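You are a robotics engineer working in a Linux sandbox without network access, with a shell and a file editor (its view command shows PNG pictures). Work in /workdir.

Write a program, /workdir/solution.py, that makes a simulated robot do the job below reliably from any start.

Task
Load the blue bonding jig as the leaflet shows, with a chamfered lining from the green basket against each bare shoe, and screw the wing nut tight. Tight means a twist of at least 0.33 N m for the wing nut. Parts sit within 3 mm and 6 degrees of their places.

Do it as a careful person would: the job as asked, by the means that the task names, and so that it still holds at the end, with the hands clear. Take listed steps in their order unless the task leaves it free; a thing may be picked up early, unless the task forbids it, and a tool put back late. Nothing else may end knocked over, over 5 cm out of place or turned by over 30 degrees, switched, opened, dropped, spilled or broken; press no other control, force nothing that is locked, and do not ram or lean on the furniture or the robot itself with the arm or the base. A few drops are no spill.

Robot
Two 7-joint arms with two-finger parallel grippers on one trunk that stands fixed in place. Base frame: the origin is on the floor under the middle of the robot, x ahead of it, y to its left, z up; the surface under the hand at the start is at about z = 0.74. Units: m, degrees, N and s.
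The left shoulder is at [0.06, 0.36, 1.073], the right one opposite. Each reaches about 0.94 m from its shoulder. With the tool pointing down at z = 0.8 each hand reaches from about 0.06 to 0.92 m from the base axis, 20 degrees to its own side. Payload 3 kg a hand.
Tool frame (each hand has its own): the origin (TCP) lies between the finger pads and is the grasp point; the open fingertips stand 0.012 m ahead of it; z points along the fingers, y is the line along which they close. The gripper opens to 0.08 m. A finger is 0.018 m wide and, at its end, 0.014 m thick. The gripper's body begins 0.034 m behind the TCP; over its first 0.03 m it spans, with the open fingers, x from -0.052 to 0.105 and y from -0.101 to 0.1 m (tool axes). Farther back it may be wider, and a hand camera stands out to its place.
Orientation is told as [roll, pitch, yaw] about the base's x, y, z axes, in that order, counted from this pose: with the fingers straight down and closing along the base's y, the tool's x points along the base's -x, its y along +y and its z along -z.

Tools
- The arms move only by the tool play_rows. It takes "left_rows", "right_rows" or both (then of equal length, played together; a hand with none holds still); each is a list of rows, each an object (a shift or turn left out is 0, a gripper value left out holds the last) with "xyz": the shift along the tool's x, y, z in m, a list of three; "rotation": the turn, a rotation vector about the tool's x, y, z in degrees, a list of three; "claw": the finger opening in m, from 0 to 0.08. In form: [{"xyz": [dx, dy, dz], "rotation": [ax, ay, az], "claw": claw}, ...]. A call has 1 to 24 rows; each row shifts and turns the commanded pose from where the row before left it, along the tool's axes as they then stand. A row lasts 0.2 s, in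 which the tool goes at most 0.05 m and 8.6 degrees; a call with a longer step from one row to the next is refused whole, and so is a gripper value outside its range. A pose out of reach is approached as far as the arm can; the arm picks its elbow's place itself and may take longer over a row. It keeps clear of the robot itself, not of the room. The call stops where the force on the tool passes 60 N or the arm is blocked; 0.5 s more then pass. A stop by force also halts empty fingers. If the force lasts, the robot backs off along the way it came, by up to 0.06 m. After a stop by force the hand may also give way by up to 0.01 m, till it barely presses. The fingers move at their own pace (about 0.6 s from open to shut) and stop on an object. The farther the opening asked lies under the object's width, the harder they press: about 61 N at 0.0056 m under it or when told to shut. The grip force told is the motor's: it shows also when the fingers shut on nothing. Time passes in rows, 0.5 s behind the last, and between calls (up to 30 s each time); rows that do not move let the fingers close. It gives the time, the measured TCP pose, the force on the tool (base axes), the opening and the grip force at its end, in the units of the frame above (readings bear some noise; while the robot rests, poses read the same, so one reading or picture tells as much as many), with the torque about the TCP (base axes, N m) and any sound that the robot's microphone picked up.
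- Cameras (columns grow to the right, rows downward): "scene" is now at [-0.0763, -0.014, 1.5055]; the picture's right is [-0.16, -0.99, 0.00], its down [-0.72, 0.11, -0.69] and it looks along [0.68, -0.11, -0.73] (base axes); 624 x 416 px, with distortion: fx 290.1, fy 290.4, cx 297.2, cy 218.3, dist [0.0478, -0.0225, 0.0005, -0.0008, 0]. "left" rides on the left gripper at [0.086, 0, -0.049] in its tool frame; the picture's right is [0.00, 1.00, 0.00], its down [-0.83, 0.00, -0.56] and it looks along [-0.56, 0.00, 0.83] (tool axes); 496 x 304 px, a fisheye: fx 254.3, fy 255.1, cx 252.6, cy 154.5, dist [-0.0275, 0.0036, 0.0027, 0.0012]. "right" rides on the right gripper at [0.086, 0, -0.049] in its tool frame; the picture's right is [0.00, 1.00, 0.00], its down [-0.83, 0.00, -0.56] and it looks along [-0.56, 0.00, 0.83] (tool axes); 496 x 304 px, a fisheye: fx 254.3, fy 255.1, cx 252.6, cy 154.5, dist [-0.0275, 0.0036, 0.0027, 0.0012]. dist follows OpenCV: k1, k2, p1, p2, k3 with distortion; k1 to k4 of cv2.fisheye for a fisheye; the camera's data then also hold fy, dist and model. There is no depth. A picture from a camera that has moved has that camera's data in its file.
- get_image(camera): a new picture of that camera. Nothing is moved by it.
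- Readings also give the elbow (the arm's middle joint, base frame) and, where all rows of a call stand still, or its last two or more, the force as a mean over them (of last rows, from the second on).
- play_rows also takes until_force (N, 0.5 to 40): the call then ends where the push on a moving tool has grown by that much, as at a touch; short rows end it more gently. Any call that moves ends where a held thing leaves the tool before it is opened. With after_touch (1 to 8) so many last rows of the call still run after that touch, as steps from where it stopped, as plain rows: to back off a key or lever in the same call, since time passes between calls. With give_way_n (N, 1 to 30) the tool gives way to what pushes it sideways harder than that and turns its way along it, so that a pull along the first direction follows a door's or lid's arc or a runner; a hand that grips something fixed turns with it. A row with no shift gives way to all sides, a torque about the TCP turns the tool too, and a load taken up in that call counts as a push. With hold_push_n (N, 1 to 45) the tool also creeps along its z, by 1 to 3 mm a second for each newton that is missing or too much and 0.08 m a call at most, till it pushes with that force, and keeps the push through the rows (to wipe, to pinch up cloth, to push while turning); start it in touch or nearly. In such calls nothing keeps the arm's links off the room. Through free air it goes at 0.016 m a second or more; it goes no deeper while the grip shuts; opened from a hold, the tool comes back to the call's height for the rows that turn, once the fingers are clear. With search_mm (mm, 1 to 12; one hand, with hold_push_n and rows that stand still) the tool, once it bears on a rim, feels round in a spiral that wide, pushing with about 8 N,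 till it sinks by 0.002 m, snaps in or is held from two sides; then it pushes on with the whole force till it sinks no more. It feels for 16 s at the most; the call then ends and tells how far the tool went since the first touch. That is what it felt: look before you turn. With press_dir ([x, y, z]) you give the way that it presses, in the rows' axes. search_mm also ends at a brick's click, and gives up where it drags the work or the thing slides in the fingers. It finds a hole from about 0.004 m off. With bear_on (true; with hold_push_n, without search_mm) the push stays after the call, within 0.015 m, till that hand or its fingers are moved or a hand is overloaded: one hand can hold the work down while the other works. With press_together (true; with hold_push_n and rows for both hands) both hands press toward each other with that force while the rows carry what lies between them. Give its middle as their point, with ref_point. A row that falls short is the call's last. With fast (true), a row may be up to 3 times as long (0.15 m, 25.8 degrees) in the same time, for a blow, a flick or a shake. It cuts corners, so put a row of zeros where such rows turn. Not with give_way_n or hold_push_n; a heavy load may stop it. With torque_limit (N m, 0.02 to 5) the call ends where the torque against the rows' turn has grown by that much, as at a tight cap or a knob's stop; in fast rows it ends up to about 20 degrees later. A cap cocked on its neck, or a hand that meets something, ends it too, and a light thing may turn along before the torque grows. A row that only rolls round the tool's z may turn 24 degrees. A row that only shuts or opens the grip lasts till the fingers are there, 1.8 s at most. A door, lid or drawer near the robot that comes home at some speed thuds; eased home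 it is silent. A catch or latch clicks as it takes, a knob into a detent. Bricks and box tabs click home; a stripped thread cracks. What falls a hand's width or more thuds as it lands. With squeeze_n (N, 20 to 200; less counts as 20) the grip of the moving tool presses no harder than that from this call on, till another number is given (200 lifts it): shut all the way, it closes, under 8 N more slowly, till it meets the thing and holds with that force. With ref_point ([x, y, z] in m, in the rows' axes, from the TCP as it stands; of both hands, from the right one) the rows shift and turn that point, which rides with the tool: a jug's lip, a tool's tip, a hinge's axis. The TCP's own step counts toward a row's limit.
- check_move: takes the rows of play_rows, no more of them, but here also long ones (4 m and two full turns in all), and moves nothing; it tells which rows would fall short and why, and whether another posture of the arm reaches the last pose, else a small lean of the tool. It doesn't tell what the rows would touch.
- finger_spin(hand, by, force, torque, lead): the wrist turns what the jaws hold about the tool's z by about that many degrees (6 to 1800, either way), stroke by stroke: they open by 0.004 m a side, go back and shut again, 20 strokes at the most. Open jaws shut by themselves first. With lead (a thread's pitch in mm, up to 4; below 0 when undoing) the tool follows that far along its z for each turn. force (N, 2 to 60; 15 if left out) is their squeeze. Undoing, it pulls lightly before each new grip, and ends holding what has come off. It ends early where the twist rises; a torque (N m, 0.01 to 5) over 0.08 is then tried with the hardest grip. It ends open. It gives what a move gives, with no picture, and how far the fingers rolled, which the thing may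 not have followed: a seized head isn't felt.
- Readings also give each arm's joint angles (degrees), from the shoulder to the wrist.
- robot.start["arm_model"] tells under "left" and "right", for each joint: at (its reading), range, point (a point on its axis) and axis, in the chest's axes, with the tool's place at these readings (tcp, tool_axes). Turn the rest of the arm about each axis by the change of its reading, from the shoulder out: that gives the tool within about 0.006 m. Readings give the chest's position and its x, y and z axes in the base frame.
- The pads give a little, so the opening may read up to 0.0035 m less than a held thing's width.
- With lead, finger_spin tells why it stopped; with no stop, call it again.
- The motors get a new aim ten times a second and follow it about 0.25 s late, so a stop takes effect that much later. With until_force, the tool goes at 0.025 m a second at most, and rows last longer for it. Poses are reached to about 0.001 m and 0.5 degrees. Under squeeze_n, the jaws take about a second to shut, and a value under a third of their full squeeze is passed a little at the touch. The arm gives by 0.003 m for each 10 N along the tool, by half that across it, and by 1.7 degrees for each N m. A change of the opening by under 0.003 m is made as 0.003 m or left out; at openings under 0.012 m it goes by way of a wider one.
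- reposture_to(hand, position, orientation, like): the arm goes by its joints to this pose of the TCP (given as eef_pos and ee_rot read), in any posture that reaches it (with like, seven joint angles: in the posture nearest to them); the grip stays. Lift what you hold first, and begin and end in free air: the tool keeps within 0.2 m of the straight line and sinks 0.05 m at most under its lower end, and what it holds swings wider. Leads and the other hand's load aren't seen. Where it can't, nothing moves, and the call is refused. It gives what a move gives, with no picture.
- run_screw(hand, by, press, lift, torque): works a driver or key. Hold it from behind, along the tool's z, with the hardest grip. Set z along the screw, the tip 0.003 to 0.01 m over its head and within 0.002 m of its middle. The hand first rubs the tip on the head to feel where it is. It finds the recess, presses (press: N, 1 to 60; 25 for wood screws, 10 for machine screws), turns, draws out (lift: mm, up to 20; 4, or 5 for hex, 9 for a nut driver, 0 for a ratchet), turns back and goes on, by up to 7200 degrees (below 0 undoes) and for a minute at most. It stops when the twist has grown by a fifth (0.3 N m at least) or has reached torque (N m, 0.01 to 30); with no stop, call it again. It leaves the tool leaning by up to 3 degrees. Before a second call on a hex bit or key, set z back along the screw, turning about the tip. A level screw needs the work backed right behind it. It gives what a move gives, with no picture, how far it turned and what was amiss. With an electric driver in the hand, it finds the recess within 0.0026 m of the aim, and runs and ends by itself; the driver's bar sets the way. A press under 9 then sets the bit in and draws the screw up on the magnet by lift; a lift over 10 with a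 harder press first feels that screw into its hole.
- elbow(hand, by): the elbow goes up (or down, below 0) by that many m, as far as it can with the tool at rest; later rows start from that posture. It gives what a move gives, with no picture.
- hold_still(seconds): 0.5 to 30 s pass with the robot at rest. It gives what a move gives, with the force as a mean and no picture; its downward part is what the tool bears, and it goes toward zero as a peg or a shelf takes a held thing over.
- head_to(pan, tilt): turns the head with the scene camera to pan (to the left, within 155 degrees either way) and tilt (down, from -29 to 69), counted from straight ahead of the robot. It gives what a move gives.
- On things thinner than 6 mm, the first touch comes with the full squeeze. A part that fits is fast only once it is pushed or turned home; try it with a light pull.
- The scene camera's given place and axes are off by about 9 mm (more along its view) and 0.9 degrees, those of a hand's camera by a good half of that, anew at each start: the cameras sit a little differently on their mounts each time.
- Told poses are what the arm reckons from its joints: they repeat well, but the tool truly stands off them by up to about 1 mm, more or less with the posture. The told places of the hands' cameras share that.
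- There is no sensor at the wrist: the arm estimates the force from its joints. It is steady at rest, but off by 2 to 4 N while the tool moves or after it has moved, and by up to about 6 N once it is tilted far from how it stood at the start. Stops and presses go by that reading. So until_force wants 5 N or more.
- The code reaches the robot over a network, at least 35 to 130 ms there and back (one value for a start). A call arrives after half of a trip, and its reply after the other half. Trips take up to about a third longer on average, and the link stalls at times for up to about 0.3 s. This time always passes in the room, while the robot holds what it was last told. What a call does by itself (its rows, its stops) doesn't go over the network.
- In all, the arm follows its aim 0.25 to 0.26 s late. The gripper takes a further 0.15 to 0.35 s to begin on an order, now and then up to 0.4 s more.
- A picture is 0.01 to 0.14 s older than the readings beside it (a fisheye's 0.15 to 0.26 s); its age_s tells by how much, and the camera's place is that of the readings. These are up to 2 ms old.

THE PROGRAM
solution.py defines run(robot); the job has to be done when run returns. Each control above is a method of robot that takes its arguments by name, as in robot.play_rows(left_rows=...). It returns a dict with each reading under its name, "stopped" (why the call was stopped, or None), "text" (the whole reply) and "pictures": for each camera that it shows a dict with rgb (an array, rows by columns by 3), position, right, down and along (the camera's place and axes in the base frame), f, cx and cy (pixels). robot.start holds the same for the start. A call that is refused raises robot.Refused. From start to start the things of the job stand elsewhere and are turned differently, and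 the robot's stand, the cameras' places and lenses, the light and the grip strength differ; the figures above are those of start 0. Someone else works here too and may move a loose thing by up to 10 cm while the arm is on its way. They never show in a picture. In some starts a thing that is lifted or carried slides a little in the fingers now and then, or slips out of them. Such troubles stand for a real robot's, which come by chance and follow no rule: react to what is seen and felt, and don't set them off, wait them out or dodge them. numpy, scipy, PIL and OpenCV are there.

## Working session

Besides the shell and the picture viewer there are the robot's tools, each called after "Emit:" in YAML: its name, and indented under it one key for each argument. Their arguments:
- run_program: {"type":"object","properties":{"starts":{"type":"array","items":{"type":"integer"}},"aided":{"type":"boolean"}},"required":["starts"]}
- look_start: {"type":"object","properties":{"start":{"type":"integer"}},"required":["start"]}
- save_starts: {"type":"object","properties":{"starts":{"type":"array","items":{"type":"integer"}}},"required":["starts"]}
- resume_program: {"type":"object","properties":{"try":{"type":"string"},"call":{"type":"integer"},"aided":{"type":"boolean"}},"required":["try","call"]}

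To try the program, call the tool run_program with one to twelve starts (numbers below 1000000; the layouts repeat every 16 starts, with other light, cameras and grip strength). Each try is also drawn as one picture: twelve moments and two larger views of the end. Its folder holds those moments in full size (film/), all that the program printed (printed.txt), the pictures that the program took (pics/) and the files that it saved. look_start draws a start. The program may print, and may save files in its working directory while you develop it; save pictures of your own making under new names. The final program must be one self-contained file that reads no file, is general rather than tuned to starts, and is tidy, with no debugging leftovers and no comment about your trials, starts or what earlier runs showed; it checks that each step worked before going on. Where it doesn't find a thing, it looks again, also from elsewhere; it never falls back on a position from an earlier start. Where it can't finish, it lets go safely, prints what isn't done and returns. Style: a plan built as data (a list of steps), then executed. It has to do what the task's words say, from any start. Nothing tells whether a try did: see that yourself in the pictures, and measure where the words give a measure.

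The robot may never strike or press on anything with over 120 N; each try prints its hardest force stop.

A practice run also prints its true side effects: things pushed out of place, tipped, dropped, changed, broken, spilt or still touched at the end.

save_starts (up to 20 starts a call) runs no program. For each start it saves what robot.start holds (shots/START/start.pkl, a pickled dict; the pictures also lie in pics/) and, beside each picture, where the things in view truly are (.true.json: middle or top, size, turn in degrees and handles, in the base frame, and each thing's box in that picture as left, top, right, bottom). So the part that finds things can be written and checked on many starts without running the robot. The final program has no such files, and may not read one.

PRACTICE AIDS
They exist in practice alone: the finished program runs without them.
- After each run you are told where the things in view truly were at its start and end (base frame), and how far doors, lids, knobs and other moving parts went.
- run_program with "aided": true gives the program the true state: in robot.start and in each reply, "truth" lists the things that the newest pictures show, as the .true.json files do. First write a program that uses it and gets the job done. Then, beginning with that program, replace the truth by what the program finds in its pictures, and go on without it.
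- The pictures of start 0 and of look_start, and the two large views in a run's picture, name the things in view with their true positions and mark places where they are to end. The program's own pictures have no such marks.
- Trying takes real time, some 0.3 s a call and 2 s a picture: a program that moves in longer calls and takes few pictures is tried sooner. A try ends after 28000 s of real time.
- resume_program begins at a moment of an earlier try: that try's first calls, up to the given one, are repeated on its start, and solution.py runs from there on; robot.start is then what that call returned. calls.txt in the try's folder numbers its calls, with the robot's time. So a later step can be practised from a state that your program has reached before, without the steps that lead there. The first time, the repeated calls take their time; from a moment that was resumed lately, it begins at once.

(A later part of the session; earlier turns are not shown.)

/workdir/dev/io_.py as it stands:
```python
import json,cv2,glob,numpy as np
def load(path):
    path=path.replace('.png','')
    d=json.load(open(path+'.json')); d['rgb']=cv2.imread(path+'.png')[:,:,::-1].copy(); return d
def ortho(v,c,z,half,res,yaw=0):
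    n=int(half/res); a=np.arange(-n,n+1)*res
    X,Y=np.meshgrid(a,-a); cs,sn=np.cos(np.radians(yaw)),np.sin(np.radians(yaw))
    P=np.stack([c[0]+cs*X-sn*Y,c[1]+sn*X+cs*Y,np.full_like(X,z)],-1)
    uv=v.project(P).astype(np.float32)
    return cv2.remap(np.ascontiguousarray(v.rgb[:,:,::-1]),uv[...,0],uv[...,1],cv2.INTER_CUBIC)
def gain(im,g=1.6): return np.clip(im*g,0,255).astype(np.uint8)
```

```bash
cd /workdir; cat dev/p5_hand.py dev/p6_kinds.py
```

```text
# ---------------------------------------------------------------- the hands

DOWN = turn(y=180)
FINGERTIP, OPEN = 12.0, 80.0
FINGER_BOXES = np.array([[(-9, 0, -4), (9, 14, 12)], [(-10, 6, -13), (10, 21, -4)], [(-10.5, 11, -36), (10.5, 26, -13)]])
BODY_BOXES = np.array([[(-19, -102, -116), (19, 102, -34)], [(-31, -80, -105), (31, 80, -70)],
                       [(-53, -18, -82), (-28, 18, -44)], [(72, -14, -84), (110, 14, -49)],
                       [(25, -6, -98), (80, 6, -68)], [(-50, -50, -280), (50, 90, -105)]])
STRIDE, LOADED_STRIDE, NEAR_STRIDE, CREEP, SWING = 40.0, 25.0, 10.0, 1.7, 8.0
TOUCH = 8.0


class Trouble(Exception):
    """An attempt that has to be given up and made anew."""


def tool_pose(point, yaw, pitch=0.0, roll=0.0):
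    return shift(*point) @ turn(z=yaw) @ turn(y=pitch) @ turn(x=roll) @ DOWN


def raised(pose, by):
    return shift(z=by * MM) @ pose


def yaw_and_tilt(pose):
    """A tool's orientation as a heading and a tilt (rotation vector) from pointing down at that heading."""
    level = pose @ DOWN
    yaw = np.degrees(np.arctan2(level[1, 0] - level[0, 1], level[0, 0] + level[1, 1]))
    return yaw, as_six(turn(z=-yaw) @ level)[3:]


def hand_boxes(opening, narrowest=None):
    """Boxes (tool frame) round the hand, with the room that its fingers sweep between two openings."""
    finger = FINGER_BOXES + np.array([[0, opening if narrowest is None else narrowest, 0], [0, opening, 0]]) / 2
    return np.concatenate([finger, np.sort(finger * [1, -1, 1], 1), BODY_BOXES]) * MM


def lowest(pose, boxes):
    """The height of the boxes' lowest corner."""
    return pose[2, 3] + (boxes * pose[2, :3]).min(1).sum(1).min()


def gap(pose, boxes, points):
    """The least distance (mm, 40 at most) from the points to the boxes."""
    points = carry(inv(pose), points)
    points = points[np.all((points > boxes.min((0, 1)) - 0.04) & (points < boxes.max((0, 1)) + 0.04), 1)]
    beyond = np.maximum(np.maximum(boxes[:, :1] - points, points - boxes[:, 1:]), 0)
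    return np.sqrt(np.einsum("bpk,bpk->bp", beyond, beyond).min(initial=0.04 ** 2)) / MM


def crowding(pose, boxes, clouds):
    """How close the boxes come to the clouds (points, margin); infinite inside a margin."""
    cost = 0.0
    for points, margin in clouds:
        spare = gap(pose, boxes, points) / margin - 1
        if spare < 0:
            return np.inf
        cost += 2 * np.exp(-1.5 * spare)
    return cost


def cheapest(options, extra):
    """Of the options (cost, item) the one that costs least together with extra(item); (inf, None) if none does."""
    best = np.inf, None
    for cost, item in sorted(options, key=lambda option: option[0]):
        if cost >= best[0]:
            break
        cost += extra(item)
        if cost < best[0]:
            best = cost, item
    return best


class Hand:
    """One arm: its readings, the pose it was last told to take (aim), its camera and its moves."""

    def __init__(self, robot, side):
        self.robot, self.side, self.sign = robot, side, 1 if side == "left" else -1
        start = robot.start
        self.shoulder = np.add(start["chest position"], start["arm_model"][side]["point"][1])
        self.read(start)
        self.aim = self.pose
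        self.camera = inv(self.pose) @ View(start["pictures"][side]).told
        self.mount, self.calibrated = np.eye(4), False
        self.park = tool_pose((0.30, 0.66 * self.sign, 1.08), 50 * self.sign)

    def read(self, reply):
        roll, pitch, yaw = reply[self.side + "_ee_rot"]
        self.pose = tool_pose(reply[self.side + "_eef_pos"], yaw, pitch, roll)
        self.opening = reply[self.side + "_grip_width"] / MM
        self.force = np.array(reply[self.side + "_ft_force"])
        self.moment = np.array(reply[self.side + "_moment"])

    def stretch(self, pose):
        """The distance from the shoulder to the wrist."""
        axis = pose[:3, 2]
        flange = pose[:3, 3] - 0.207 * axis - self.shoulder
        return np.hypot(flange @ axis, np.linalg.norm(flange - (flange @ axis) * axis) - 0.088)

    def bearing(self, point):
        return np.degrees(np.arctan2(point[1] - self.shoulder[1], point[0] - self.shoulder[0]))

    def twist(self, pose):
        """The tool's heading against the arm's, counted from the middle of the wrist's range."""
        return wrap(yaw_and_tilt(pose)[0] - self.bearing(pose[:3, 3] - 0.207 * pose[:3, 2]) + 55 * self.sign)

    def strain(self, pose, slack=0.0):
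        """How awkward a pose is for this arm; infinite out of its reach."""
        stretch, twist, across = self.stretch(pose), abs(self.twist(pose)), -self.sign * self.bearing(pose[:3, 3])
        if not 0.225 - slack * MM < stretch < 0.708 + slack * MM or twist > 170 + slack or across > 60 + slack / 2:
            return np.inf
        return (50 * max(stretch - 0.66, 0.28 - stretch, 0) + 0.15 * max(twist - 145, 0) + 0.004 * twist
                + 0.1 * max(across - 45, 0))

    def path(self, start, goal, stride):
        """The poses, one a row, from start to goal; the heading goes round the way that the wrist allows."""
        (yaw, tilt), (end_yaw, end_tilt) = yaw_and_tilt(start), yaw_and_tilt(goal)
        swing, way = wrap(end_yaw - yaw), goal[:3, 3] - start[:3, 3]
        if abs(swing) > 10 or np.linalg.norm(way[:2]) > 0.05:
            free = self.twist(goal) - self.twist(start) + self.bearing(goal[:3, 3]) - self.bearing(start[:3, 3])
            swing += 360 * round((free - swing) / 360)
        count = int(max(np.linalg.norm(way) / (stride * MM), (abs(swing) + np.linalg.norm(end_tilt - tilt)) / SWING)) + 1
        return [shift(*(start[:3, 3] + part * way)) @ turn(z=yaw + part * swing)
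                @ turn(*(tilt + part * (end_tilt - tilt))) @ DOWN for part in np.arange(1, count + 1) / count]

    def play(self, poses, opening=None, **options):
        """Play the poses as rows; returns why they were stopped, or None."""
        for first in range(0, len(poses), 24):
            rows = []
            for pose in poses[first:first + 24]:
                step, self.aim = as_six(inv(self.aim) @ pose), pose
                rows.append({"xyz": (step[:3] * MM).tolist(), "rotation": step[3:].tolist()})
                if opening is not None:
                    rows[-1]["claw"] = float(np.clip(opening, 0, OPEN) * MM)
            reply = self.robot.play_rows(**{self.side + "_rows": rows}, **options)
            self.read(reply)
            if reply["stopped"]:
                self.aim = self.pose
                return reply["stopped"]
        off = as_six(inv(self.aim) @ self.pose)
        if np.linalg.norm(off[:3]) > 8 or np.linalg.norm(off[3:]) > 4:
            self.aim = self.pose
            return "the arm fell short"
        return None

    def move(self, *goals, stride=STRIDE, opening=None):
        """Go through free air by straight lines, coming to rest at each goal; the aim is kept from drifting off."""
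        poses = [self.aim]
        for goal in goals:
            if np.abs(as_six(inv(poses[-1]) @ goal)).max() > 0.05:
                poses += self.path(poses[-1], goal, stride) + [goal]
        stopped = self.play(poses[1:] or poses, opening)
        if stopped:
            raise Trouble(f"the {self.side} arm was held up: {stopped}")
        if len(poses) > 5:
            self.aim = self.aim @ nudge(0.6 * as_six(inv(self.aim) @ self.pose))

    def trim(self, goal, within=0.35):
        """Go to a goal close by, and take up what the arm's dead band leaves."""
        for gain in (1.0, 0.8, 0.8):
            off = as_six(inv(self.pose) @ goal)
            if np.hypot(*off[:2]) < within and abs(off[2]) < 2 * within and np.abs(off[3:]).max() < 1.2 * within:
                return
            self.move(self.aim @ nudge(gain * off), stride=NEAR_STRIDE)

    def lower(self, by, until=TOUCH):
        """Creep straight down; returns how much of the way (mm) is left where something was touched."""
        start, end = self.aim, self.pose[2, 3] - by * MM
        stopped = self.play(self.path(start, raised(start, -by), CREEP), until_force=until)
        if stopped and "row's line" in stopped:
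            self.aim = raised(start, (self.pose[2, 3] - start[2, 3]) / MM)
        return (self.pose[2, 3] - end) / MM if stopped else 0.0

    def roll(self, by, step=23.0, lead=0.0, **options):
        """Turn clockwise about the fingers' axis, advancing by lead (mm) for each full turn."""
        angles = np.linspace(0, by, int(abs(by) / step) + 2)[1:]
        return self.play([self.aim @ shift(z=lead * MM * a / 360) @ turn(z=a) for a in angles], **options)

    def grip(self, opening, **options):
        self.play([self.aim], opening, **options)

    def look(self):
        view = View(self.robot.get_image(camera=self.side)["pictures"][self.side], self.mount)
        view.tool = view.told @ inv(self.camera)
        view.fingers = [(FINGER, view.tool @ turn(z=side) @ shift(y=self.opening * MM / 2)) for side in (0, 180)]
        return view

    def looking_at(self, target, distance, yaw, pitch):
        """The tool's pose with the target straight before its camera."""
        pose = tool_pose((0, 0, 0), yaw, pitch)
        return shift(*(target - carry(pose @ self.camera @ self.mount, (0, 0, distance)))) @ pose


# ---------------------------------------------------------------- the parts and the plan

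@dataclass(frozen=True)
class Grip:
    """A hold on a part (mm, degrees)."""
    place: tuple                    # of the fingertips, in the part's frame
    yaw: float                      # the tool's heading there
    width: float                    # the opening with the part between the pads
    opening: float                  # the opening before the grip
    cost: float = 0.0

    @property
    def loose(self):
        return min(max(self.width + 7, 14), OPEN)

    def pose(self, pitch=0.0, roll=0.0):
        """The tool's pose in the part's frame; the fingertips' lowest corner stays near the grip's height."""
        place = (self.place + 6 * abs(np.sin(np.radians(pitch))) * UP) * MM
        return tool_pose(place, self.yaw, pitch, roll) @ shift(z=-FINGERTIP * MM)


@dataclass(eq=False)
class Kind:
    """A sort of part: how it looks, how it is gripped and how it is let go (mm, degrees)."""
    name: str
    shape: Shape
    period: float                   # it looks the same after this turn; 0 if it is round
    hues: tuple                     # the ranges of its yellowness and redness
    tint: tuple                     # weights of the tints in which it stands out from the ground
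    grips: tuple = ()
    entry: float = 0.0              # the height over its seat at which it can first touch the jig
    fall: float = 0.0               # the greatest height over its seat at which it may be let go
    pitches: tuple = (0, 8, -8, 16, -16, 24, 32)
    rolls: tuple = (0,)
    floors: tuple = (0,)            # the heights over the table at which it is looked for

    def spins(self):
        return np.arange(0, 360, self.period or 15)


@dataclass(eq=False)
class Part:
    kind: Kind
    pose: np.ndarray
    quality: float = 0.0

    @property
    def middle(self):
        return carry(self.pose, self.kind.shape.middle)

    @property
    def body(self):
        return self.kind.shape, self.pose

    @property
    def cloud(self):
        return carry(self.pose, self.kind.shape.cloud)

    def overlap(self, other):
        """The share of this part that, seen from above, lies on the other."""
        return np.mean(cKDTree(other.cloud[:, :2]).query(self.cloud[:, :2])[0] < 2 * MM)


GREY, ORANGE, BRASS = ((-0.2, 0.28), (-0.2, 0.17)), ((0.2, 0.9), (0.0, 0.45)), ((0.38, 1.7), (-0.08, 0.4))
SHOES = Kind("shoe", SHOE, 360, GREY, (0.2, 0, 0),
             [Grip((30.3, 0, z), yaw, 76.0, OPEN, cost) for z, cost in ((10.5, 0), (14.5, 1.5)) for yaw in (0, 180)],
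             entry=16.1, fall=9.5)
RINGS = Kind("clamp ring", RING, 0, GREY, (-0.4, 0, 0), [Grip((0, 57.6, 7), yaw, 6.3, 24) for yaw in (0, 180)],
             entry=19.5, fall=17)
LININGS = Kind("lining", LINING, 360, ORANGE, (0, 0.6, 1.4),
               [Grip((*polar(51.7, along_arc), z), along_arc + yaw, 4.5, opening, 0.06 * abs(along_arc) + cost)
                for along_arc in (0, 12, -12, 22, -22) for yaw in (90, 270)
                for z, opening, cost in ((12, 22, 0), (12, 12.5, 1.5), (14.5, 10, 4))],
               entry=19.5, fall=11.5, pitches=(0, 6, 12, 18, -6, -12, 24), floors=(3,),
               rolls=(0, 5, -5, 10, -10, 14, -14, 18, -18, 23, -23))
CONES = Kind("spreader cone", CONE, 0, GREY, (0, 0, 0), [Grip((0, 0, 18.5), 0, 29.5, 44)], entry=44.2, fall=20)
WASHERS = Kind("washer", WASHER, 0, GREY, (-0.2, -0.3, 0),
               [Grip((0, 0, -2.5), 0, 29.0, 44), Grip((0, 0, 1.2), 0, 29.0, 44, cost=4)],
               entry=18.2, fall=9, floors=(12, 0))
BY_THE_HUB, BY_THE_WINGS = Grip((0, 0, 3), 0, 20.3, 36), Grip((0, 0, 8), 90, 48.6, 62, cost=1)
NUTS = Kind("wing nut", NUT, 180, BRASS, (0, 1.2, 0), [BY_THE_HUB, BY_THE_WINGS], entry=14.2)
BASKETS = Kind("basket", BASKET, 180, ((-9, 9), (-9, 9)), (0, 0, 0))

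CONE_SEAT, WASHER_SEAT, NUT_SEAT, THREAD_LENGTH, PITCH = 7.0, 33.3, 37.0, 10.0, 1.5
TIGHT = 0.8
ROUND_THE_JIG = [turn(z=station) for station in STATIONS]
ON_THE_WASHER = [shift(z=NUT_SEAT * MM) @ turn(z=angle) for angle in range(0, 180, 15)]

PLAN = [
    ("find the jig", "get_bearings"),
    ("find the parts", "take_stock"),
    ("put the first shoe on its pins", "load", SHOES, ROUND_THE_JIG),
    ("put the second shoe on its pins", "load", SHOES, ROUND_THE_JIG),
    ("put the third shoe on its pins", "load", SHOES, ROUND_THE_JIG),
    ("lay the clamp ring round the shoes", "load", RINGS, [shift()]),
    ("stand the first lining between a shoe and the ring", "load", LININGS, ROUND_THE_JIG),
    ("stand the second lining between a shoe and the ring", "load", LININGS, ROUND_THE_JIG),
    ("stand the third lining between a shoe and the ring", "load", LININGS, ROUND_THE_JIG),
    ("put the spreader cone on the stud", "load", CONES, [shift(z=CONE_SEAT * MM)]),
    ("put the washer on the cone", "load", WASHERS, [shift(z=WASHER_SEAT * MM)]),
    ("start the wing nut on its thread", "start_thread", NUTS, ON_THE_WASHER),
    ("screw the wing nut tight", "tighten"),
]
```

```bash
cd /workdir; cat dev/p7_bench.py
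```

```text
# ---------------------------------------------------------------- what is known of the bench

TABLE_GUESS, BASKET_FLOOR, GOOD, FAIR = 0.74, 3.0, 1.17, 0.92
BASKET_WALLS = MM * np.vstack(
    [np.c_[wall, np.full(len(wall), z)] for z in (10, 25, 40, 55, 66, 76)
     for wall in [np.vstack(rounded(116 + z * 0.32, 70 + z * 0.3, 25))[::7]]]
    + [np.c_[rim, np.full(len(rim), z)] for z in (66, 76) for rim in [np.vstack(rounded(147, 100, 28))[::7]]])


def level(pose):
    return shift(*pose[:3, 3]) @ turn(z=heading(pose))


def misfit(kind, pose, wanted):
    """How far a part is from a pose: the distance of its middle (mm) and the angle (degrees) that matters."""
    off = inv(wanted) @ pose
    angle = np.hypot(lean(off), wrap(heading(off), kind.period) if kind.period else 0)
    return np.linalg.norm(carry(off, kind.shape.middle) - kind.shape.middle) / MM, angle


class Bench:
    """The jig, the table, the parts on both, and the other things that the hands must keep off."""

    def __init__(self):
        self.jig, self.table, self.basket, self.rest = None, TABLE_GUESS, None, None
        self.boards, self.loose, self.placed, self.vacated = [], [], [], []

    def set_jig(self, pose):
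        self.jig, self.table = level(pose), pose[2, 3] - (PLATE_THICK + 0.4) * MM

    def bodies(self, without=None):
        """What may hide a thing from a camera."""
        return [(JIG, self.jig)] + [part.body for part in self.placed + self.loose if part is not without]

    def clouds(self, without=None, margin=0.0):
        """What a hand must keep off, each with its margin; the jig with its load comes last."""
        clouds = [(board, 12.0) for board in self.boards]
        if self.basket:
            clouds.append((carry(self.basket.pose, BASKET_WALLS), 4.0))
        if self.rest is not None:
            clouds.append((carry(self.rest, REST.cloud), 0.7))
        clouds += [(p.cloud, 1.5) for p in self.loose if p is not without]
        work = [carry(self.jig, JIG.cloud)] + [p.cloud for p in self.placed if p is not without]
        return [(points, max(least, margin)) for points, least in clouds + [(np.vstack(work), 0.7)]]

    def in_basket(self, point):
        return bool(self.basket) and bool(np.all(np.abs(carry(inv(self.basket.pose), point)[:2]) < [0.125, 0.08]))

    def judge(self, view, kind, pose, match, others):
        """The part at a fitted pose with the quality of its fit, which is 0 if too little shows or its hue is wrong."""
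        thing, ground = colours(view, kind.shape, pose, others)
        outline = best_shift(view, kind.shape, [pose], np.zeros((1, 3)), [*others, *view.fingers], 1.0)[0]
        standing_out = np.dot(kind.tint, thing - ground)
        right_hue = all(low < hue < high for hue, (low, high) in zip(thing[1:], kind.hues))
        if match.count < 0.35 * len(kind.shape.points) or not right_hue or (kind.hues != GREY and standing_out < 0.25 * any(kind.tint)):
            return Part(kind, pose)
        return Part(kind, pose, match.support() + outline + 0.5 * np.clip(standing_out, 0, 1))

    def examine(self, view, kind, guess, span, others):
        """Fit a resting part within span (mm) of a guess."""
        middle = carry(guess, kind.shape.middle)
        turns = (0, -6, 6, -12, 12) if kind.period and kind is not BASKETS else (0,)
        pose = best_shift(view, kind.shape, [about(middle, turn(z=a)) @ guess for a in turns],
                          grid(span, span, 0, step=span / 8), [*others, *view.fingers], 1.0)[1]
        freedom = [3, 3, 0.4, 0.01, 0.01, 4 if kind.period else 0.01]
        pose, match = refine(view, kind.shape, pose, others, freedom)
        if kind is LININGS and match.support() > 0.5:
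            slid = max((pose @ turn(z=along_arc) for along_arc in np.arange(-18, 19, 1.5)),
                       key=lambda slid: Match(view, view.pose, LINING, slid, [*others, *view.fingers], 2.0).support())
            pose, match = refine(view, LINING, slid, others, freedom, (2, 1.5))
        return self.judge(view, kind, pose, match, others)

    def notice(self, view, kind):
        """Add the parts of this kind that a view shows lying about."""
        centre = view.pose[:3, 3] + view.pose[:3, 2] * (self.table - view.pose[2, 3]) / view.pose[2, 2]
        area = Map(centre, 0.27, 0.004 if kind is BASKETS else 0.0015)
        yaws = np.arange(0, kind.period, {LININGS: 7.5, SHOES: 7.5, BASKETS: 3}.get(kind, 15)) if kind.period else [0]
        found = []
        for floor in kind.floors:
            for guess in scan(view, area, kind.shape, kind.tint, np.eye(4), self.table + floor * MM, yaws,
                              {LININGS: 7, SHOES: 5, BASKETS: 1}.get(kind, 3)):
                if kind is LININGS and not self.in_basket(carry(guess, kind.shape.middle)):
                    guess = raised(guess, -floor)
                found.append(self.examine(view, kind, guess, 12, []))
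        for part in sorted(found, key=lambda p: -p.quality):
            if part.quality > GOOD and np.linalg.norm(part.middle - view.pose[:3, 3]) < 0.42:
                self.add(part)
                if kind is WASHERS and part in self.loose:
                    self.see_rest(view, part)

    def add(self, part):
        """Keep a sighting, unless a better one or the loaded jig has its place."""
        if part.kind is BASKETS:
            self.basket = part
            return
        rivals = [other for other in self.loose if max(other.overlap(part), part.overlap(other)) > 0.2]
        rank = lambda p: p.quality + (p.kind is CONES)
        if np.linalg.norm((part.middle - self.jig[:3, 3])[:2]) > 0.065 and all(rank(o) < rank(part) for o in rivals):
            self.loose = [other for other in self.loose if other not in rivals] + [part]

    def see_rest(self, view, washer):
        """Fit the rest under a washer; without one, the washer lies on the table."""
        others = [washer.body]
        poses = [shift(*washer.pose[:2, 3], self.table) @ turn(z=yaw) for yaw in range(0, 180, 6)]
        pose = best_shift(view, REST, poses, grid(4, 4, 0, step=2), others + view.fingers)[1]
        pose, match = refine(view, REST, pose, others, [2, 2, 0.4, 0.01, 0.01, 3])
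        if match.support() > 0.55:
            self.rest = pose

    def jig_in(self, view, others):
        """The jig as this view has it, which takes up the arm's error at this pose."""
        others = [part.body for part in self.placed + self.loose] + others
        pose, match = refine(view, JIG, self.jig, others, [1.0, 1.0, 0.5, 0.15, 0.15, 0.3], (4, 3, 2, 1.5))
        return pose if match.count > 150 and match.support() > 0.45 else self.jig

    def known(self, kind):
        if kind is BASKETS:
            return [self.basket] if self.basket.quality else []
        return [part for part in self.loose if part.kind is kind]

    def forget(self, kind):
        self.loose = [part for part in self.loose if part.kind is not kind]

    def take(self, part):
        self.loose.remove(part)
        if abs(part.pose[2, 3] - self.table) < 2 * MM:
            self.vacated.append(np.r_[part.middle[:2], self.table])

    def behind_boards(self, point):
        return any(cKDTree(board[:, :2]).query(point[:2])[0] < 0.02 or
                   np.cross(board[-1] - board[0], point - board[0])[2] > 0 for board in
                   (b[b[:, 2] < self.table + MM] for b in self.boards))

    def free_seats(self, kind, seats):
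        seats = [self.jig @ seat for seat in seats]
        return [seat for seat in seats if all(misfit(kind, p.pose, seat)[0] > 15 for p in self.placed if p.kind is kind)]

    def free_spots(self, kind):
        """Places that parts were taken from, with room for a part of this kind; those near the jig first."""
        taken = cKDTree(np.vstack([points for points, _ in self.clouds()])[:, :2])
        radius = np.linalg.norm((kind.shape.points - kind.shape.middle)[:, :2], axis=1).max()
        spots = [spot for spot in self.vacated if taken.query(spot[:2])[0] > radius + 0.008]
        return sorted(spots, key=lambda spot: np.linalg.norm(spot - self.jig[:3, 3]))

    def look_again(self, view, part):
        """Bring a part's pose up to date; if it is gone, forget it and note what the view shows in its stead."""
        kind = part.kind
        seen = self.examine(view, kind, part.pose, 10, self.bodies(without=part))
        print("DBG again", kind.name, round(seen.quality, 2), as_six(inv(part.pose) @ seen.pose))
        if seen.quality > FAIR:
            part.pose, part.quality = seen.pose, seen.quality
            if kind is WASHERS:
                self.see_rest(view, part)
            for other in self.loose:
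                if other is not part and np.linalg.norm(other.middle - part.middle) < 0.05:
                    seen = self.examine(view, other.kind, other.pose, 6, self.bodies(without=other))
                    other.pose = seen.pose if seen.quality > GOOD else other.pose
            return True
        self.loose.remove(part)
        self.notice(view, kind)
        return False

    def look_closely(self, view, part):
        pose, match = refine(view, part.kind.shape, part.pose, self.bodies(without=part),
                             [1, 1, 0.3, 0.01, 0.01, 1 if part.kind.period else 0.01])
        print("DBG close", round(match.support(), 2), match.count, as_six(inv(part.pose) @ pose))
        if match.support() > 0.5:
            part.pose = pose
        return match.support() > 0.5

    def held_in(self, view, kind, held):
        """The pose of a part in the fingers, which it may have slid or turned in."""
        shape, tool = kind.shape, view.tool
        pad = tool @ shift(z=8 * MM)
        slid = lambda x, pose: pad @ nudge(x) @ inv(pad) @ pose
        poses = [slid([0, 0, 0, 0, angle, 0], tool @ held) for angle in (0, -5, 5, -10, 10, -18, 18)]
        shifts = grid(5, 1, 5) @ tool[:3, :3].T
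        fits = []
        for start in (tool @ held, best_shift(view, shape, poses, shifts, view.fingers, 1.0)[1]):
            x, (match,) = fit_edges(lambda x: [(view, view.pose, shape, slid(x, start), view.fingers)],
                                    [1.0, 0.4, 0.7, 1.5, 2.0, 1.5], (4, 3, 2, 1.5))
            fits.append((match.support() + 0.06 * (not fits), slid(x, start)))
            print("DBG held", round(match.support(), 2), match.count, as_six(inv(pad) @ slid(x, start) @ inv(tool @ held) @ pad))
        support, pose = max(fits, key=lambda fit: fit[0])
        if support < 0.45:
            raise Trouble(f"the {kind.name} is not seen in the fingers")
        return inv(tool) @ pose

    def seated_in(self, view, kind, seat):
        """The part near a seat as a view shows it, and how far it is from that seat."""
        others = self.bodies()
        if kind is NUTS:
            turned = best_shift(view, NUT, [seat @ turn(z=a) for a in range(0, 180, 4)], grid(2, 2, 2), others + view.fingers)[1]
            seat = seat @ turn(z=heading(inv(seat) @ turned))
        error = level(self.jig_in(view, [(kind.shape, seat)])) @ inv(self.jig)
        view.pose = inv(error) @ view.pose
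        fits = []
        for start in (seat, best_shift(view, kind.shape, [seat], grid(4, 4, 6) + 5 * MM * UP, others + view.fingers, 1.0)[1]):
            pose, match = refine(view, kind.shape, start, others, [1.5, 1.5, 1.5, 2, 2, 2 if kind.period else 0.01], (4, 3, 2, 1.5))
            fits.append(Part(kind, pose, match.support()))
        part = max(fits, key=lambda fit: fit.quality + 0.03 * (fit is fits[0]))
        return part, misfit(kind, part.pose, seat)
```

```bash
cd /workdir; cat dev/p8_job.py
```

```text
# ---------------------------------------------------------------- doing the job

HOVER, ATTEMPTS = 55.0, 8


@dataclass
class Way:
    """How a part gets to a seat: grasp is the tool's pose at the grip, held the part's pose in the tool."""
    hand: Hand
    grip: Grip
    part: Part
    grasp: np.ndarray
    held: np.ndarray
    seat: np.ndarray


class Job:
    def __init__(self, robot):
        self.robot, self.bench = robot, Bench()
        self.hands = [Hand(robot, "right"), Hand(robot, "left")]
        self.active, self.scene, self.carried = None, None, None

    # ------------------------------------------------------------ getting about

    def travel(self, hand, goal, load=None, opening=None):
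        """Rise, cross at the least height that clears everything, and come down on the goal."""
        boxes = hand_boxes(max(hand.opening, opening or 0), 0)
        if load is not None:
            boxes = np.concatenate([boxes, [[load.min(0), load.max(0)]]])
        clouds, start = self.bench.clouds(margin=7.0), hand.aim
        clear = lambda pose: (np.isfinite(hand.strain(pose, 12)) and lowest(pose, boxes) > self.bench.table + 0.048
                              and np.isfinite(crowding(pose, boxes, clouds)))
        bearing = hand.bearing((start[:3, 3] + goal[:3, 3]) / 2)
        detours = [[]] + [[tool_pose((*(hand.shoulder[:2] + polar(away, bearing)), 0), yaw_and_tilt(like)[0])]
                          for away in (0.55, 0.42) for like in (start, goal)]
        for detour, height in itertools.product(detours, self.bench.table + np.arange(0.06, 0.33, 0.012)):
            stops = [raised(pose, max(height - pose[2, 3], 0) / MM) for pose in (start, *detour, goal)]
            if all(map(clear, stops)) and all(clear(p) for a, b in zip(stops, stops[1:]) for p in hand.path(a, b, 15)):
                hand.move(*stops, goal, stride=STRIDE if load is None else LOADED_STRIDE, opening=opening)
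                return
        raise Trouble(f"the {hand.side} hand has no clear way")

    def use(self, hand):
        """Make this the hand at work: the other one goes aside, and this one's camera is calibrated."""
        if self.active not in (None, hand):
            self.travel(self.active, self.active.park)
        self.active = hand
        if not hand.calibrated:
            self.calibrate(hand)

    def viewpoint(self, hand, target, distance, yaw, pitch):
        """The cost and the pose of the best look at a target, near this heading (from the arm's) and pitch."""
        poses = [(0.03 * abs(y) + 0.1 * abs(p) + hand.strain(pose), pose)
                 for y in (0, 25, -25, 50, -50) for p in (0, -10, -20, -30, -40) if pitch + p > -26
                 for pose in [hand.looking_at(target, distance, hand.bearing(target) + yaw + y, pitch + p)]]
        boxes, clouds = hand_boxes(OPEN), self.bench.clouds(margin=15.0)
        return cheapest(poses, lambda pose: crowding(pose, boxes, clouds)
                        if lowest(pose, boxes) > self.bench.table + 0.088 else np.inf)

    # ------------------------------------------------------------ finding things

    def get_bearings(self):
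        """Put both arms aside and find the jig, the basket and the leaflets with the head's camera."""
        for hand in self.hands:
            hand.move(hand.park, opening=OPEN)
        pan, tilt = self.robot.start["head pan, tilt"]
        for turned in (0, 30, -30, 60, -60):
            if turned:
                self.robot.head_to(pan=pan + turned, tilt=tilt)
            self.scene = View(self.robot.get_image(camera="scene")["pictures"]["scene"])
            jig = find_blue_plate(self.scene, Map((0.6, 0), 0.7, 0.003), TABLE_GUESS + PLATE_THICK * MM)
            if jig is not None:
                self.bench.set_jig(jig)
                self.map_room()
                return
        raise Trouble("the blue jig was not found")

    def map_room(self):
        """Place the basket and the leaflets by the head's picture, shifted so that its jig falls on the known one."""
        bench, jig = self.bench, self.bench.jig[:3, 3]
        shown = find_blue_plate(self.scene, Map(jig, 0.2, 0.003), jig[2])
        if shown is not None:
            self.scene.pose = shift(*(jig - shown[:3, 3])) @ self.scene.pose
        beyond = np.linalg.norm(jig[:2] - self.scene.pose[:2, 3])
        bench.boards = find_boards(self.scene, Map(jig, 0.8, 0.003), bench.table, beyond)
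        guess, = scan(self.scene, Map(jig, 0.5, 0.004), BASKET, BASKETS.tint, np.eye(4), bench.table, np.arange(0, 180, 3), 1)
        bench.basket = Part(BASKETS, guess)

    def calibrate(self, hand):
        """Look at the jig from several sides to learn where it is and how the hand's camera truly sits."""
        bench, first = self.bench, not any(h.calibrated for h in self.hands)
        views, spotted, guess = [], [], bench.jig
        for distance, yaw, pitch in ((0.21, 0, 25), (0.17, -75, 22), (0.17, 0, -15), (0.17, 75, 22), (0.17, 60, -5),
                                     (0.19, -45, 0), (0.24, 30, 15), (0.24, -30, 15)):
            pose = self.viewpoint(hand, guess[:3, 3] + 0.01 * UP, distance, yaw, pitch)[1]
            if pose is None or len(views) == 5:
                continue
            self.travel(hand, pose, opening=OPEN)
            view = hand.look()
            unsure = first and not views
            if unsure:
                plate = find_blue_plate(view, Map(guess[:3, 3], 0.16, 0.002), guess[2, 3])
                guess = guess if plate is None else plate
            others = [(p.kind.shape, p.pose) for p in bench.placed]
            support, jig = spot_jig(view, guess, others, (0, 90, 180, 270) if unsure else (0,))
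            if support > 0.6:
                views, spotted, guess = views + [view], spotted + [jig], level(jig)
        if len(views) < 3:
            raise Trouble(f"the {hand.side} camera does not make out the jig")
        hand.mount, jig = calibrate(views, spotted)
        hand.calibrated = True
        print("DBG calibrated", hand.side, len(views), as_six(hand.mount), as_six(jig))
        if first:
            bench.set_jig(jig)
            self.map_room()

    def take_stock(self):
        self.use(self.hands[0])
        self.survey({BASKETS: 1}, self.bench.basket.middle)
        self.survey({SHOES: 3, RINGS: 1, CONES: 1, WASHERS: 1, NUTS: 1})

    def survey(self, wanted, near=None):
        """Look over the table, outward from a place, till as many of each kind are known as wanted."""
        bench = self.bench
        missing = lambda: [kind for kind, count in wanted.items() if len(bench.known(kind)) < count]
        away = bench.jig[:3, 3] - bench.basket.middle
        focus = bench.jig[:3, 3] + 0.13 * away / np.linalg.norm(away) if near is None else near
        spots = np.r_[focus[:2], bench.table] + grid(450, 450, 0, step=150)
        spots = [spot for spot in sorted(spots, key=lambda spot: np.linalg.norm(spot - focus))
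                 if np.linalg.norm(spot - bench.jig[:3, 3]) < 0.55 and not bench.behind_boards(spot)]
        for yaw, distance in ((0, 0.27), (60, 0.22), (-60, 0.22)):
            views = []
            for spot in spots[:40 if yaw == 0 else 9]:
                if not missing():
                    return
                if any(view.shows_well(spot) for view in views):
                    continue
                looks = [(cost + 4 * (hand is not self.active), hand, pose) for hand in self.hands
                         for cost, pose in [self.viewpoint(hand, spot, distance, yaw, 22)] if pose is not None]
                if looks:
                    _, hand, pose = min(looks, key=lambda look: look[0])
                    self.use(hand)
                    self.travel(hand, pose, opening=OPEN)
                    views.append(hand.look())
                    for kind in missing():
                        bench.notice(views[-1], kind)
                    print("DBG survey", spot, [(p.kind.name, round(p.quality, 2)) for p in bench.loose])

    # ------------------------------------------------------------ choosing a way

    def grasp_cost(self, hand, grip, part, grasp):
        table = self.bench.table
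        boxes, body = hand_boxes(grip.opening, grip.width), BODY_BOXES * MM
        over_table = (lowest(grasp, body) - table) / MM
        if lowest(grasp, boxes) < table + 2 * MM or over_table < 20 or gap(grasp, body, part.cloud) < 4:
            return np.inf
        return (0.1 * max(45 - over_table, 0) + 0.1 * hand.strain(raised(grasp, HOVER), 8)
                + crowding(grasp, boxes, self.bench.clouds(without=part)))

    def release(self, grip, part, tool):
        """The cost of letting a part go with the tool at this pose, and how far (mm) above it that has to be."""
        kind = part.kind
        boxes, clouds = hand_boxes(grip.loose, grip.width), self.bench.clouds(without=part)
        free = lambda by: (lowest(raised(tool, by), boxes) > self.bench.table + 2 * MM
                           and np.isfinite(crowding(raised(tool, by), boxes, clouds)))
        low, high = 0.0, 0.0 if free(0) else kind.fall
        if not free(high):
            return np.inf, kind.fall
        while high - low > 0.6:
            low, high = (low, (low + high) / 2) if free((low + high) / 2) else ((low + high) / 2, high)
        return 0.12 * high + crowding(raised(tool, high), boxes, clouds[:-1]), high

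    def choose(self, kind, parts, seats, pitches, end_twist=None):
        """The easiest way to bring one of the parts to one of the seats, or None."""
        ways = {}

        def effort(option):
            hand, grip, pitch = option
            held = inv(grip.pose(pitch))
            grasps = [(hand.strain(grasp) + 0.12 * abs(roll), (part, grasp))
                      for part in parts for spin in kind.spins() for roll in kind.rolls
                      for grasp in [part.pose @ turn(z=spin) @ grip.pose(pitch, roll)]]
            taking, taken = cheapest(grasps, lambda item: self.grasp_cost(hand, grip, *item))
            if taken is None:
                return np.inf
            twist, weight = (hand.twist(taken[1]), 0.003) if end_twist is None else (end_twist, 0.05)
            ends = [(hand.strain(seat @ inv(held)) + weight * abs(hand.twist(seat @ inv(held)) - twist), seat)
                    for place in seats for spin in kind.spins() for seat in [place @ turn(z=spin)]]
            putting, seat = cheapest(ends, lambda seat: self.release(grip, taken[0], seat @ inv(held))[0])
            ways[option] = Way(hand, grip, *taken, held, seat)
            return taking + putting

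        options = [(0.1 * abs(pitch) + 1.5 * (hand is not self.active) + 1.5 * (not hand.calibrated) + grip.cost,
                    (hand, grip, pitch))
                   for hand in self.hands for grip in kind.grips for pitch in pitches]
        cost, option = cheapest(options, effort)
        print("DBG choose", kind.name, round(cost, 1), option and (option[0].side, *option[1:]))
        return ways.get(option)

    def plan(self, kind, seats):
        """A way to a seat on the jig or, where there is none, to a free place that allows one; and which it is."""
        bench, upright = self.bench, {"pitches": (0,), "end_twist": 140} if kind is NUTS else {"pitches": kind.pitches}
        if not bench.known(kind):
            self.survey({kind: 1}, bench.basket.middle if kind is LININGS else None)
        if not bench.known(kind):
            raise Trouble(f"no {kind.name} was found")
        way = self.choose(kind, bench.known(kind), seats, **upright)
        if way:
            return way, True
        for spot in bench.free_spots(kind):
            places = [shift(*spot) @ turn(z=yaw) @ shift(*-kind.shape.middle * [1, 1, 0]) for yaw in range(0, kind.period or 1, 45)]
            places = [place for place in places if self.choose(kind, [Part(kind, place)], seats, **upright)]
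            way = places and self.choose(kind, bench.known(kind), places, kind.pitches)
            if way:
                return way, False
        bench.forget(kind)
        raise Trouble(f"no hand can bring the {kind.name} to its seat")

    # ------------------------------------------------------------ taking and putting

    def pick(self, kind, seats):
        """Take a part; returns its way and whether that leads to the jig."""
        bench = self.bench
        for _ in range(5):
            way, direct = self.plan(kind, seats)
            hand, grip, part = way.hand, way.grip, way.part
            self.use(hand)
            hold, before = inv(part.pose) @ way.grasp, part.pose
            self.travel(hand, raised(way.grasp, HOVER), opening=grip.opening)
            if not bench.look_again(hand.look(), part):
                self.survey({kind: 1}, part.middle)
            elif misfit(kind, part.pose, before)[0] < 15 and np.isfinite(self.grasp_cost(hand, grip, part, part.pose @ hold)):
                break
        else:
            raise Trouble(f"the {kind.name} is not where it was seen")
        top = (carry(part.pose, kind.shape.points)[:, 2].max() - lowest(part.pose @ hold, hand_boxes(grip.opening))) / MM
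        hand.move(raised(part.pose @ hold, top + 5), stride=15)
        if not bench.look_closely(hand.look(), part):
            raise Trouble(f"the {kind.name} has moved")
        hand.trim(raised(part.pose @ hold, top + 3))
        left = hand.lower((hand.pose[2, 3] - (part.pose @ hold)[2, 3]) / MM)
        print("DBG grasp off", as_six(inv(part.pose @ hold) @ hand.pose), left)
        if left > 1.5:
            raise Trouble(f"the fingers met something at the {kind.name}")
        hand.grip(0)
        print("DBG width", hand.opening)
        if not max(grip.width - 4, 0.8) < hand.opening < grip.width + 3:
            raise Trouble(f"the grip missed the {kind.name}")
        bench.take(part)
        self.carried = way
        hand.move(raised(hand.aim, 22), stride=5)
        return way, direct

    def carry_to(self, way, height):
        kind, seat = way.part.kind, way.seat
        self.travel(way.hand, raised(seat @ inv(way.held), height), load=carry(way.held, kind.shape.points))

    def line_up(self, way):
        """Measure the held part against the jig and bring it just over its seat; returns the tool's seated pose."""
        hand, kind = way.hand, way.part.kind
        for _ in range(3):
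            view = hand.look()
            way.held = self.bench.held_in(view, kind, way.held)
            jig = self.bench.jig_in(view, [(kind.shape, view.tool @ way.held)])
            goal = level(jig) @ inv(self.bench.jig) @ way.seat @ inv(way.held)
            off = as_six(inv(goal) @ raised(hand.pose, (goal[2, 3] - hand.pose[2, 3]) / MM))
            print("DBG line up", as_six(inv(self.bench.jig) @ jig), off)
            if np.linalg.norm(off[:3]) < 3 and np.linalg.norm(off[3:]) < 4:
                break
            hand.move(raised(goal, kind.entry + 8), stride=NEAR_STRIDE)
        hand.trim(raised(goal, kind.entry + 3))
        return goal

    def put_on_jig(self, way):
        hand, kind = way.hand, way.part.kind
        for _ in range(4):
            goal = self.line_up(way)
            above = lambda: (hand.pose[2, 3] - goal[2, 3]) / MM
            fall = self.release(way.grip, way.part, goal)[1]
            left = hand.lower(above() - fall - 0.3, until=12)
            print("DBG lowered", fall, left, above(), hand.force)
            if above() < kind.fall + 0.8:
                break
            hand.move(raised(goal, kind.entry + 8), stride=5)
        else:
            raise Trouble(f"the {kind.name} does not go onto its seat")
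        self.let_go(hand, way.grip)

    def let_go(self, hand, grip):
        hand.grip(grip.loose)
        self.carried = None
        hand.move(raised(hand.aim, 15), stride=5)
        hand.move(raised(hand.aim, HOVER - 15), opening=OPEN)

    def set_aside(self, way):
        """Set the part down on a free place, to take it anew."""
        hand, kind = way.hand, way.part.kind
        self.carry_to(way, 45)
        way.held = self.bench.held_in(hand.look(), kind, way.held)
        hand.move(raised(way.seat @ inv(way.held), 6), stride=NEAR_STRIDE)
        hand.lower(6)
        self.let_go(hand, way.grip)
        self.bench.loose.append(Part(kind, way.seat, GOOD))

    def fetch(self, kind, seats):
        """Take a part with a grip that brings it to a free seat; on the way it may be set down and taken anew."""
        for _ in range(3):
            way, direct = self.pick(kind, self.bench.free_seats(kind, seats))
            if direct:
                self.carry_to(way, kind.entry + 10)
                return way
            self.set_aside(way)
        raise Trouble(f"no grip brings the {kind.name} to its seat")

    def confirm(self, hand, kind, seat):
        """Check that a part sits on its seat; one that does not counts as loose again."""
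        part, (distance, angle) = self.bench.seated_in(hand.look(), kind, seat)
        print("DBG seated", kind.name, round(part.quality, 2), as_six(inv(seat) @ part.pose), distance, angle)
        if part.quality > 0.45 and distance < 3.5 and angle < 5:
            self.bench.placed.append(Part(kind, seat, part.quality))
            return
        if part.quality > 0.45:
            self.bench.loose.append(part)
        raise Trouble(f"the {kind.name} is not on its seat")

    def load(self, kind, seats):
        way = self.fetch(kind, seats)
        self.put_on_jig(way)
        self.confirm(way.hand, kind, way.seat)

    # ------------------------------------------------------------ the wing nut

    def start_thread(self, kind, seats):
        """Set the nut on the stud and give it its first turn under a light push."""
        way = self.fetch(kind, seats)
        hand = way.hand
        for _ in range(4):
            goal = self.line_up(way)
            above = lambda: (hand.pose[2, 3] - goal[2, 3]) / MM
            hand.lower(above() - THREAD_LENGTH + 3)
            print("DBG nut touch", above())
            if above() < THREAD_LENGTH + 2.2:
                break
            hand.move(raised(goal, kind.entry + 8), stride=5)
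        else:
            raise Trouble("the wing nut does not go onto the stud")
        stud, start, stroke = (hand.pose @ way.held)[:3, 3], raised(hand.aim, -1.5), hand.twist(hand.aim) + 90
        stopped = hand.play([about(stud, turn(z=-angle)) @ raised(start, -PITCH * angle / 360)
                             for angle in np.linspace(0, stroke, int(stroke / SWING) + 2)], torque_limit=TIGHT / 2)
        print("DBG nut started", above(), stopped, hand.force, hand.moment)
        nut = shift(*way.seat[:3, 3]) @ shift(z=above() * MM) @ turn(z=heading(hand.pose @ way.held))
        self.let_go(hand, way.grip)
        self.confirm(hand, kind, nut)

    def tighten(self):
        """Turn the nut by its hub, half a turn a stroke, till the twist has risen twice at the seat."""
        hand, bench, nut = self.active, self.bench, self.bench.placed[-1]
        seat, wide = bench.jig @ shift(z=NUT_SEAT * MM), BY_THE_WINGS.opening
        tools = [nut.pose @ turn(z=angle) @ BY_THE_HUB.pose() for angle in (0, 180)]
        tool = min(tools, key=lambda pose: abs(hand.twist(pose) - 40))
        self.travel(hand, raised(tool, 24), opening=wide)
        if hand.lower((hand.pose[2, 3] - tool[2, 3]) / MM) > 2:
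            raise Trouble("the fingers met something at the wing nut")
        hand.trim(tool)
        height, stops = (nut.pose[2, 3] - seat[2, 3]) / MM, 0
        while stops < 2:
            if height < -4.5:
                raise Trouble("the wing nut does not come tight")
            hand.grip(0)
            if abs(hand.opening - BY_THE_HUB.width) > 3:
                raise Trouble("the grip missed the wing nut")
            before = hand.twist(hand.pose)
            stopped = hand.roll(60 if stops else before + 90, 2.6 if stops else 23 if height > 4 else SWING,
                                PITCH * (height > 0), torque_limit=TIGHT)
            stroke = before - hand.twist(hand.pose)
            print("DBG stroke", round(height, 1), round(stroke), hand.force, hand.moment, round(hand.opening, 1))
            if stopped and "torque" not in stopped:
                raise Trouble(f"the turn was held up: {stopped}")
            height, stops = height - PITCH * stroke / 360, stops + 1 if stopped else 0
            nut.pose = about(seat[:3, 3], turn(z=-stroke)) @ raised(nut.pose, -PITCH * stroke / 360)
            if stops < 2 and hand.twist(hand.pose) < -45:
                hand.grip(wide)
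                hand.roll(-180)
        self.let_go(hand, BY_THE_WINGS)
        bench.placed.remove(nut)
        part, (distance, angle) = bench.seated_in(hand.look(), NUTS, shift(*seat[:3, 3]) @ turn(z=heading(nut.pose)))
        bench.placed.append(part)
        print("DBG tight", round(part.quality, 2), as_six(inv(seat) @ part.pose), distance, angle)

    # ------------------------------------------------------------ carrying out the plan

    def recover(self):
        """After a trouble: set down what the hand still holds, and bring the hand into free air."""
        hand, way = self.active, self.carried
        if hand is None:
            return
        self.carried = None
        if way and abs(hand.opening - way.grip.width) < 4 and hand.opening > 1:
            way.seat = way.part.pose
            hand.move(raised(hand.aim, 25), stride=5)
            self.set_aside(way)
            return
        hand.grip(min(hand.opening + 8, OPEN))
        hand.move(raised(hand.aim, max(self.bench.table + 0.11 - hand.aim[2, 3], 0.005) / MM), stride=NEAR_STRIDE)
        if way:
            self.survey({way.part.kind: len(self.bench.known(way.part.kind)) + 1}, hand.pose[:3, 3])

    def carry_out(self, action, *arguments):
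        """Do one step of the plan, with new attempts after troubles; returns whether it is done."""
        troubled = False
        for _ in range(ATTEMPTS):
            try:
                if troubled:
                    self.recover()
                getattr(self, action)(*arguments)
                return True
            except (Trouble, self.robot.Refused) as trouble:
                print(f"Trouble: {trouble}.")
                troubled = True
        return False

    def withdraw(self):
        """Let go of everything and put the arm aside."""
        for _ in range(3):
            try:
                self.recover()
                if self.active:
                    self.travel(self.active, self.active.park, opening=OPEN)
                return
            except (Trouble, self.robot.Refused) as trouble:
                print(f"Trouble: {trouble}.")
```

```bash
cd /workdir; cat dev/lg.py dev/dv.py dev/c9.py dev/c16.py sm.sh; ls runs | tail -40; du -sh runs; df -h . | tail -1
```

```text
from dv import *
exec(open('/workdir/dev/devrun.py').read()); del print
class Fake:
    def __init__(s,start): s.start=start
class Run:
    def __init__(s,name):
        s.name=name
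        d=pickle.load(open(glob.glob(f'/workdir/runs/{name}*/log.pkl')[0],'rb')); s.log,s.states=d['log'],d['states']
        s.start=unstrip(s.log[0][2])
    def job(s,step=None):
        j=Job(Fake(s.start)); load_state(j,s.states[max(s.states) if step is None else step][1]); return j
    def pics(s): return [i for i,l in enumerate(s.log) if l[0]=='get_image']
    def view(s,i,step=None):
        j=s.job(step); side=s.log[i][1]['camera']; r=unstrip(s.log[i][2])
        if side=='scene': return View(r['pictures'][side])
        h=[h for h in j.hands if h.side==side][0]
        k=i
        while side+'_grip_width' not in s.log[k][2]: k-=1
        h.read(s.log[k][2])
        class R:
            def get_image(self,camera): return r
        h.robot=R(); return h.look()
    def show(s,ids,out='/workdir/v/a.png',cols=2,scale=1.6,crop=None,g=1.2):
        ims=[]
        for i in ids:
            p=list(unstrip(s.log[i][2])['pictures'].values())[0]['rgb'][:,:,::-1]
            if s.log[i][1].get('camera')!='scene': p=p[::-1,::-1]
            else: p=cv2.resize(p,(496,304))
            if crop: p=p[crop[1]:crop[3],crop[0]:crop[2]]
            p=cv2.resize(gain(p,g),None,fx=scale,fy=scale,interpolation=cv2.INTER_CUBIC); cv2.putText(p,str(i),(4,18),0,0.6,(0,255,255),2); ims.append(p)
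        mont(ims,out,cols,1,False)
import sys,json,glob,time,pickle,os
for f in sorted(glob.glob('/workdir/dev/p[0-9]*_*.py')): exec(compile(open(f).read(),f,'exec'))
from io_ import load,gain
from mont import mont
def draw(view,matches,scale=4,pad=12,g=1.4,dots=True):
    px=np.vstack([m.targets for m in matches if m.count]) 
    lo=np.maximum(px.min(0)-pad,0).astype(int); hi=np.minimum(px.max(0)+pad,view.rgb.shape[1::-1]).astype(int)
    im=gain(view.rgb[lo[1]:hi[1],lo[0]:hi[0],::-1],g); im=cv2.resize(im,None,fx=scale,fy=scale,interpolation=cv2.INTER_CUBIC)
    for m in matches:
        for t,n,o,w in zip(m.targets,m.normals,m.offsets,m.weights):
            p=(t-n*o-lo+0.5)*scale-0.5
            cv2.circle(im,tuple(np.round(p*8).astype(int)),5,(0,255,0) if abs(o)<0.6 and w>0.05 else (0,0,255),-1,cv2.LINE_AA,3)
    return im[::-1,::-1].copy()
def sheet(ims,out,width=1900):
    rows=[[]];w=0
    for im in ims:
        if w+im.shape[1]>width and rows[-1]: rows.append([]); w=0
        rows[-1].append(im); w+=im.shape[1]
    W=max(sum(i.shape[1] for i in r) for r in rows); H=sum(max(i.shape[0] for i in r) for r in rows)
    c=np.zeros((H,W,3),np.uint8); y=0
    for r in rows:
        x=0
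        for i in r: c[y:y+i.shape[0],x:x+i.shape[1]]=i; x+=i.shape[1]
        y+=max(i.shape[0] for i in r)
    cv2.imwrite(out,c)
np.set_printoptions(precision=2,suppress=True,linewidth=170)
from lg import *
import builtins
_p=builtins.print
def print(*a,**k):
    if not (a and str(a[0]).startswith('DBG')): _p(*a,**k)
import dv; dv.print=print
r=Run('020_start21'); j=r.job(8); b=j.bench
part=b.known(LININGS)[0]; seats=b.free_seats(LININGS,ROUND_THE_JIG)
t=time.time(); w=j.choose(LININGS,[part],seats,LININGS.pitches); print(time.time()-t,w.grip, w.hand.side, j.release(w.grip,part,w.seat@inv(w.held)))
for y in (-36,-24,-12,0,12,24,36):
    row=[]
    for x in (0,40,60,70,80,90,100):
        part.pose=b.basket.pose@shift(x=x*MM,y=y*MM,z=3.6*MM)@turn(z=5)@shift(x=-.052)
        t=time.time(); w=j.choose(LININGS,[part],seats,LININGS.pitches)
        row.append('   --    ' if w is None else '%3d/%2d/%2d'%(np.degrees(np.arctan2(w.grip.place[1],w.grip.place[0])),w.grip.place[2],w.grip.opening))
    print(y,row,round(time.time()-t,1))
exec(open('c9.py').read().split("r=Run(")[0])
r=Run('021_start26'); ids=r.pics(); print(ids[:42])
j=r.job(1); print('scene guess',as_six(j.bench.jig)); true=r.job(2).bench.jig; print(as_six(true))
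guess=j.bench.jig
for i in ids[1:9]:
    v=r.view(i,1)
    plate=find_blue_plate(v,Map(guess[:3,3],0.16,0.002),guess[2,3])
    g=guess if plate is None else plate
    s,jig=spot_jig(v,g,[],(0,90,180,270)); s2,j2=spot_jig(v,true,[],(0,))
    print(i,None if plate is None else as_six(plate),round(s,2),as_six(jig),'| from truth',round(s2,2),as_six(j2))
r.show(ids[1:5],scale=1.5)
j=r.job(11); b=j.bench; part=b.known(NUTS)[0]; print('nut',as_six(part.pose))
for hand in j.hands:
  for grip in NUTS.grips:
    held=inv(grip.pose(0))
    print(hand.side,grip.yaw,[(round(hand.stretch(gr),3),round(hand.twist(gr)),round(hand.strain(gr),1),round(j.grasp_cost(hand,grip,part,gr),1),round(hand.stretch(raised(gr,55)),3)) for spin in NUTS.spins() for gr in [part.pose@turn(z=spin)@grip.pose(0)]])
#!/bin/bash
# condensed debug log of a run
grep -v "picture" /workdir/runs/$1*/dbg.txt | sed 's/Grip(place=//; s/, width=[^)]*)//; s/; the commanded pose.*//; s/DBG //; s/  */ /g' | cut -c1-${2:-170}
011_start12
011_start13
011_start15
011_start3
011_start6
012_start3
013_start3
014_start3
015_start3
016_start3
017_start3
018_start3
019_start16
019_start18
019_start21
019_start25
020_start17
020_start18
020_start20
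020_start21
020_start22
020_start25
020_start28
020_start30
021_start19
021_start21
021_start23
021_start24
021_start26
021_start27
021_start28
021_start29
021_start31
022_start21
022_start24
022_start31
023_start18
023_start23
023_start24
023_start31
531M	runs
/dev/vda        252G  2.0G   80G   3% /
```

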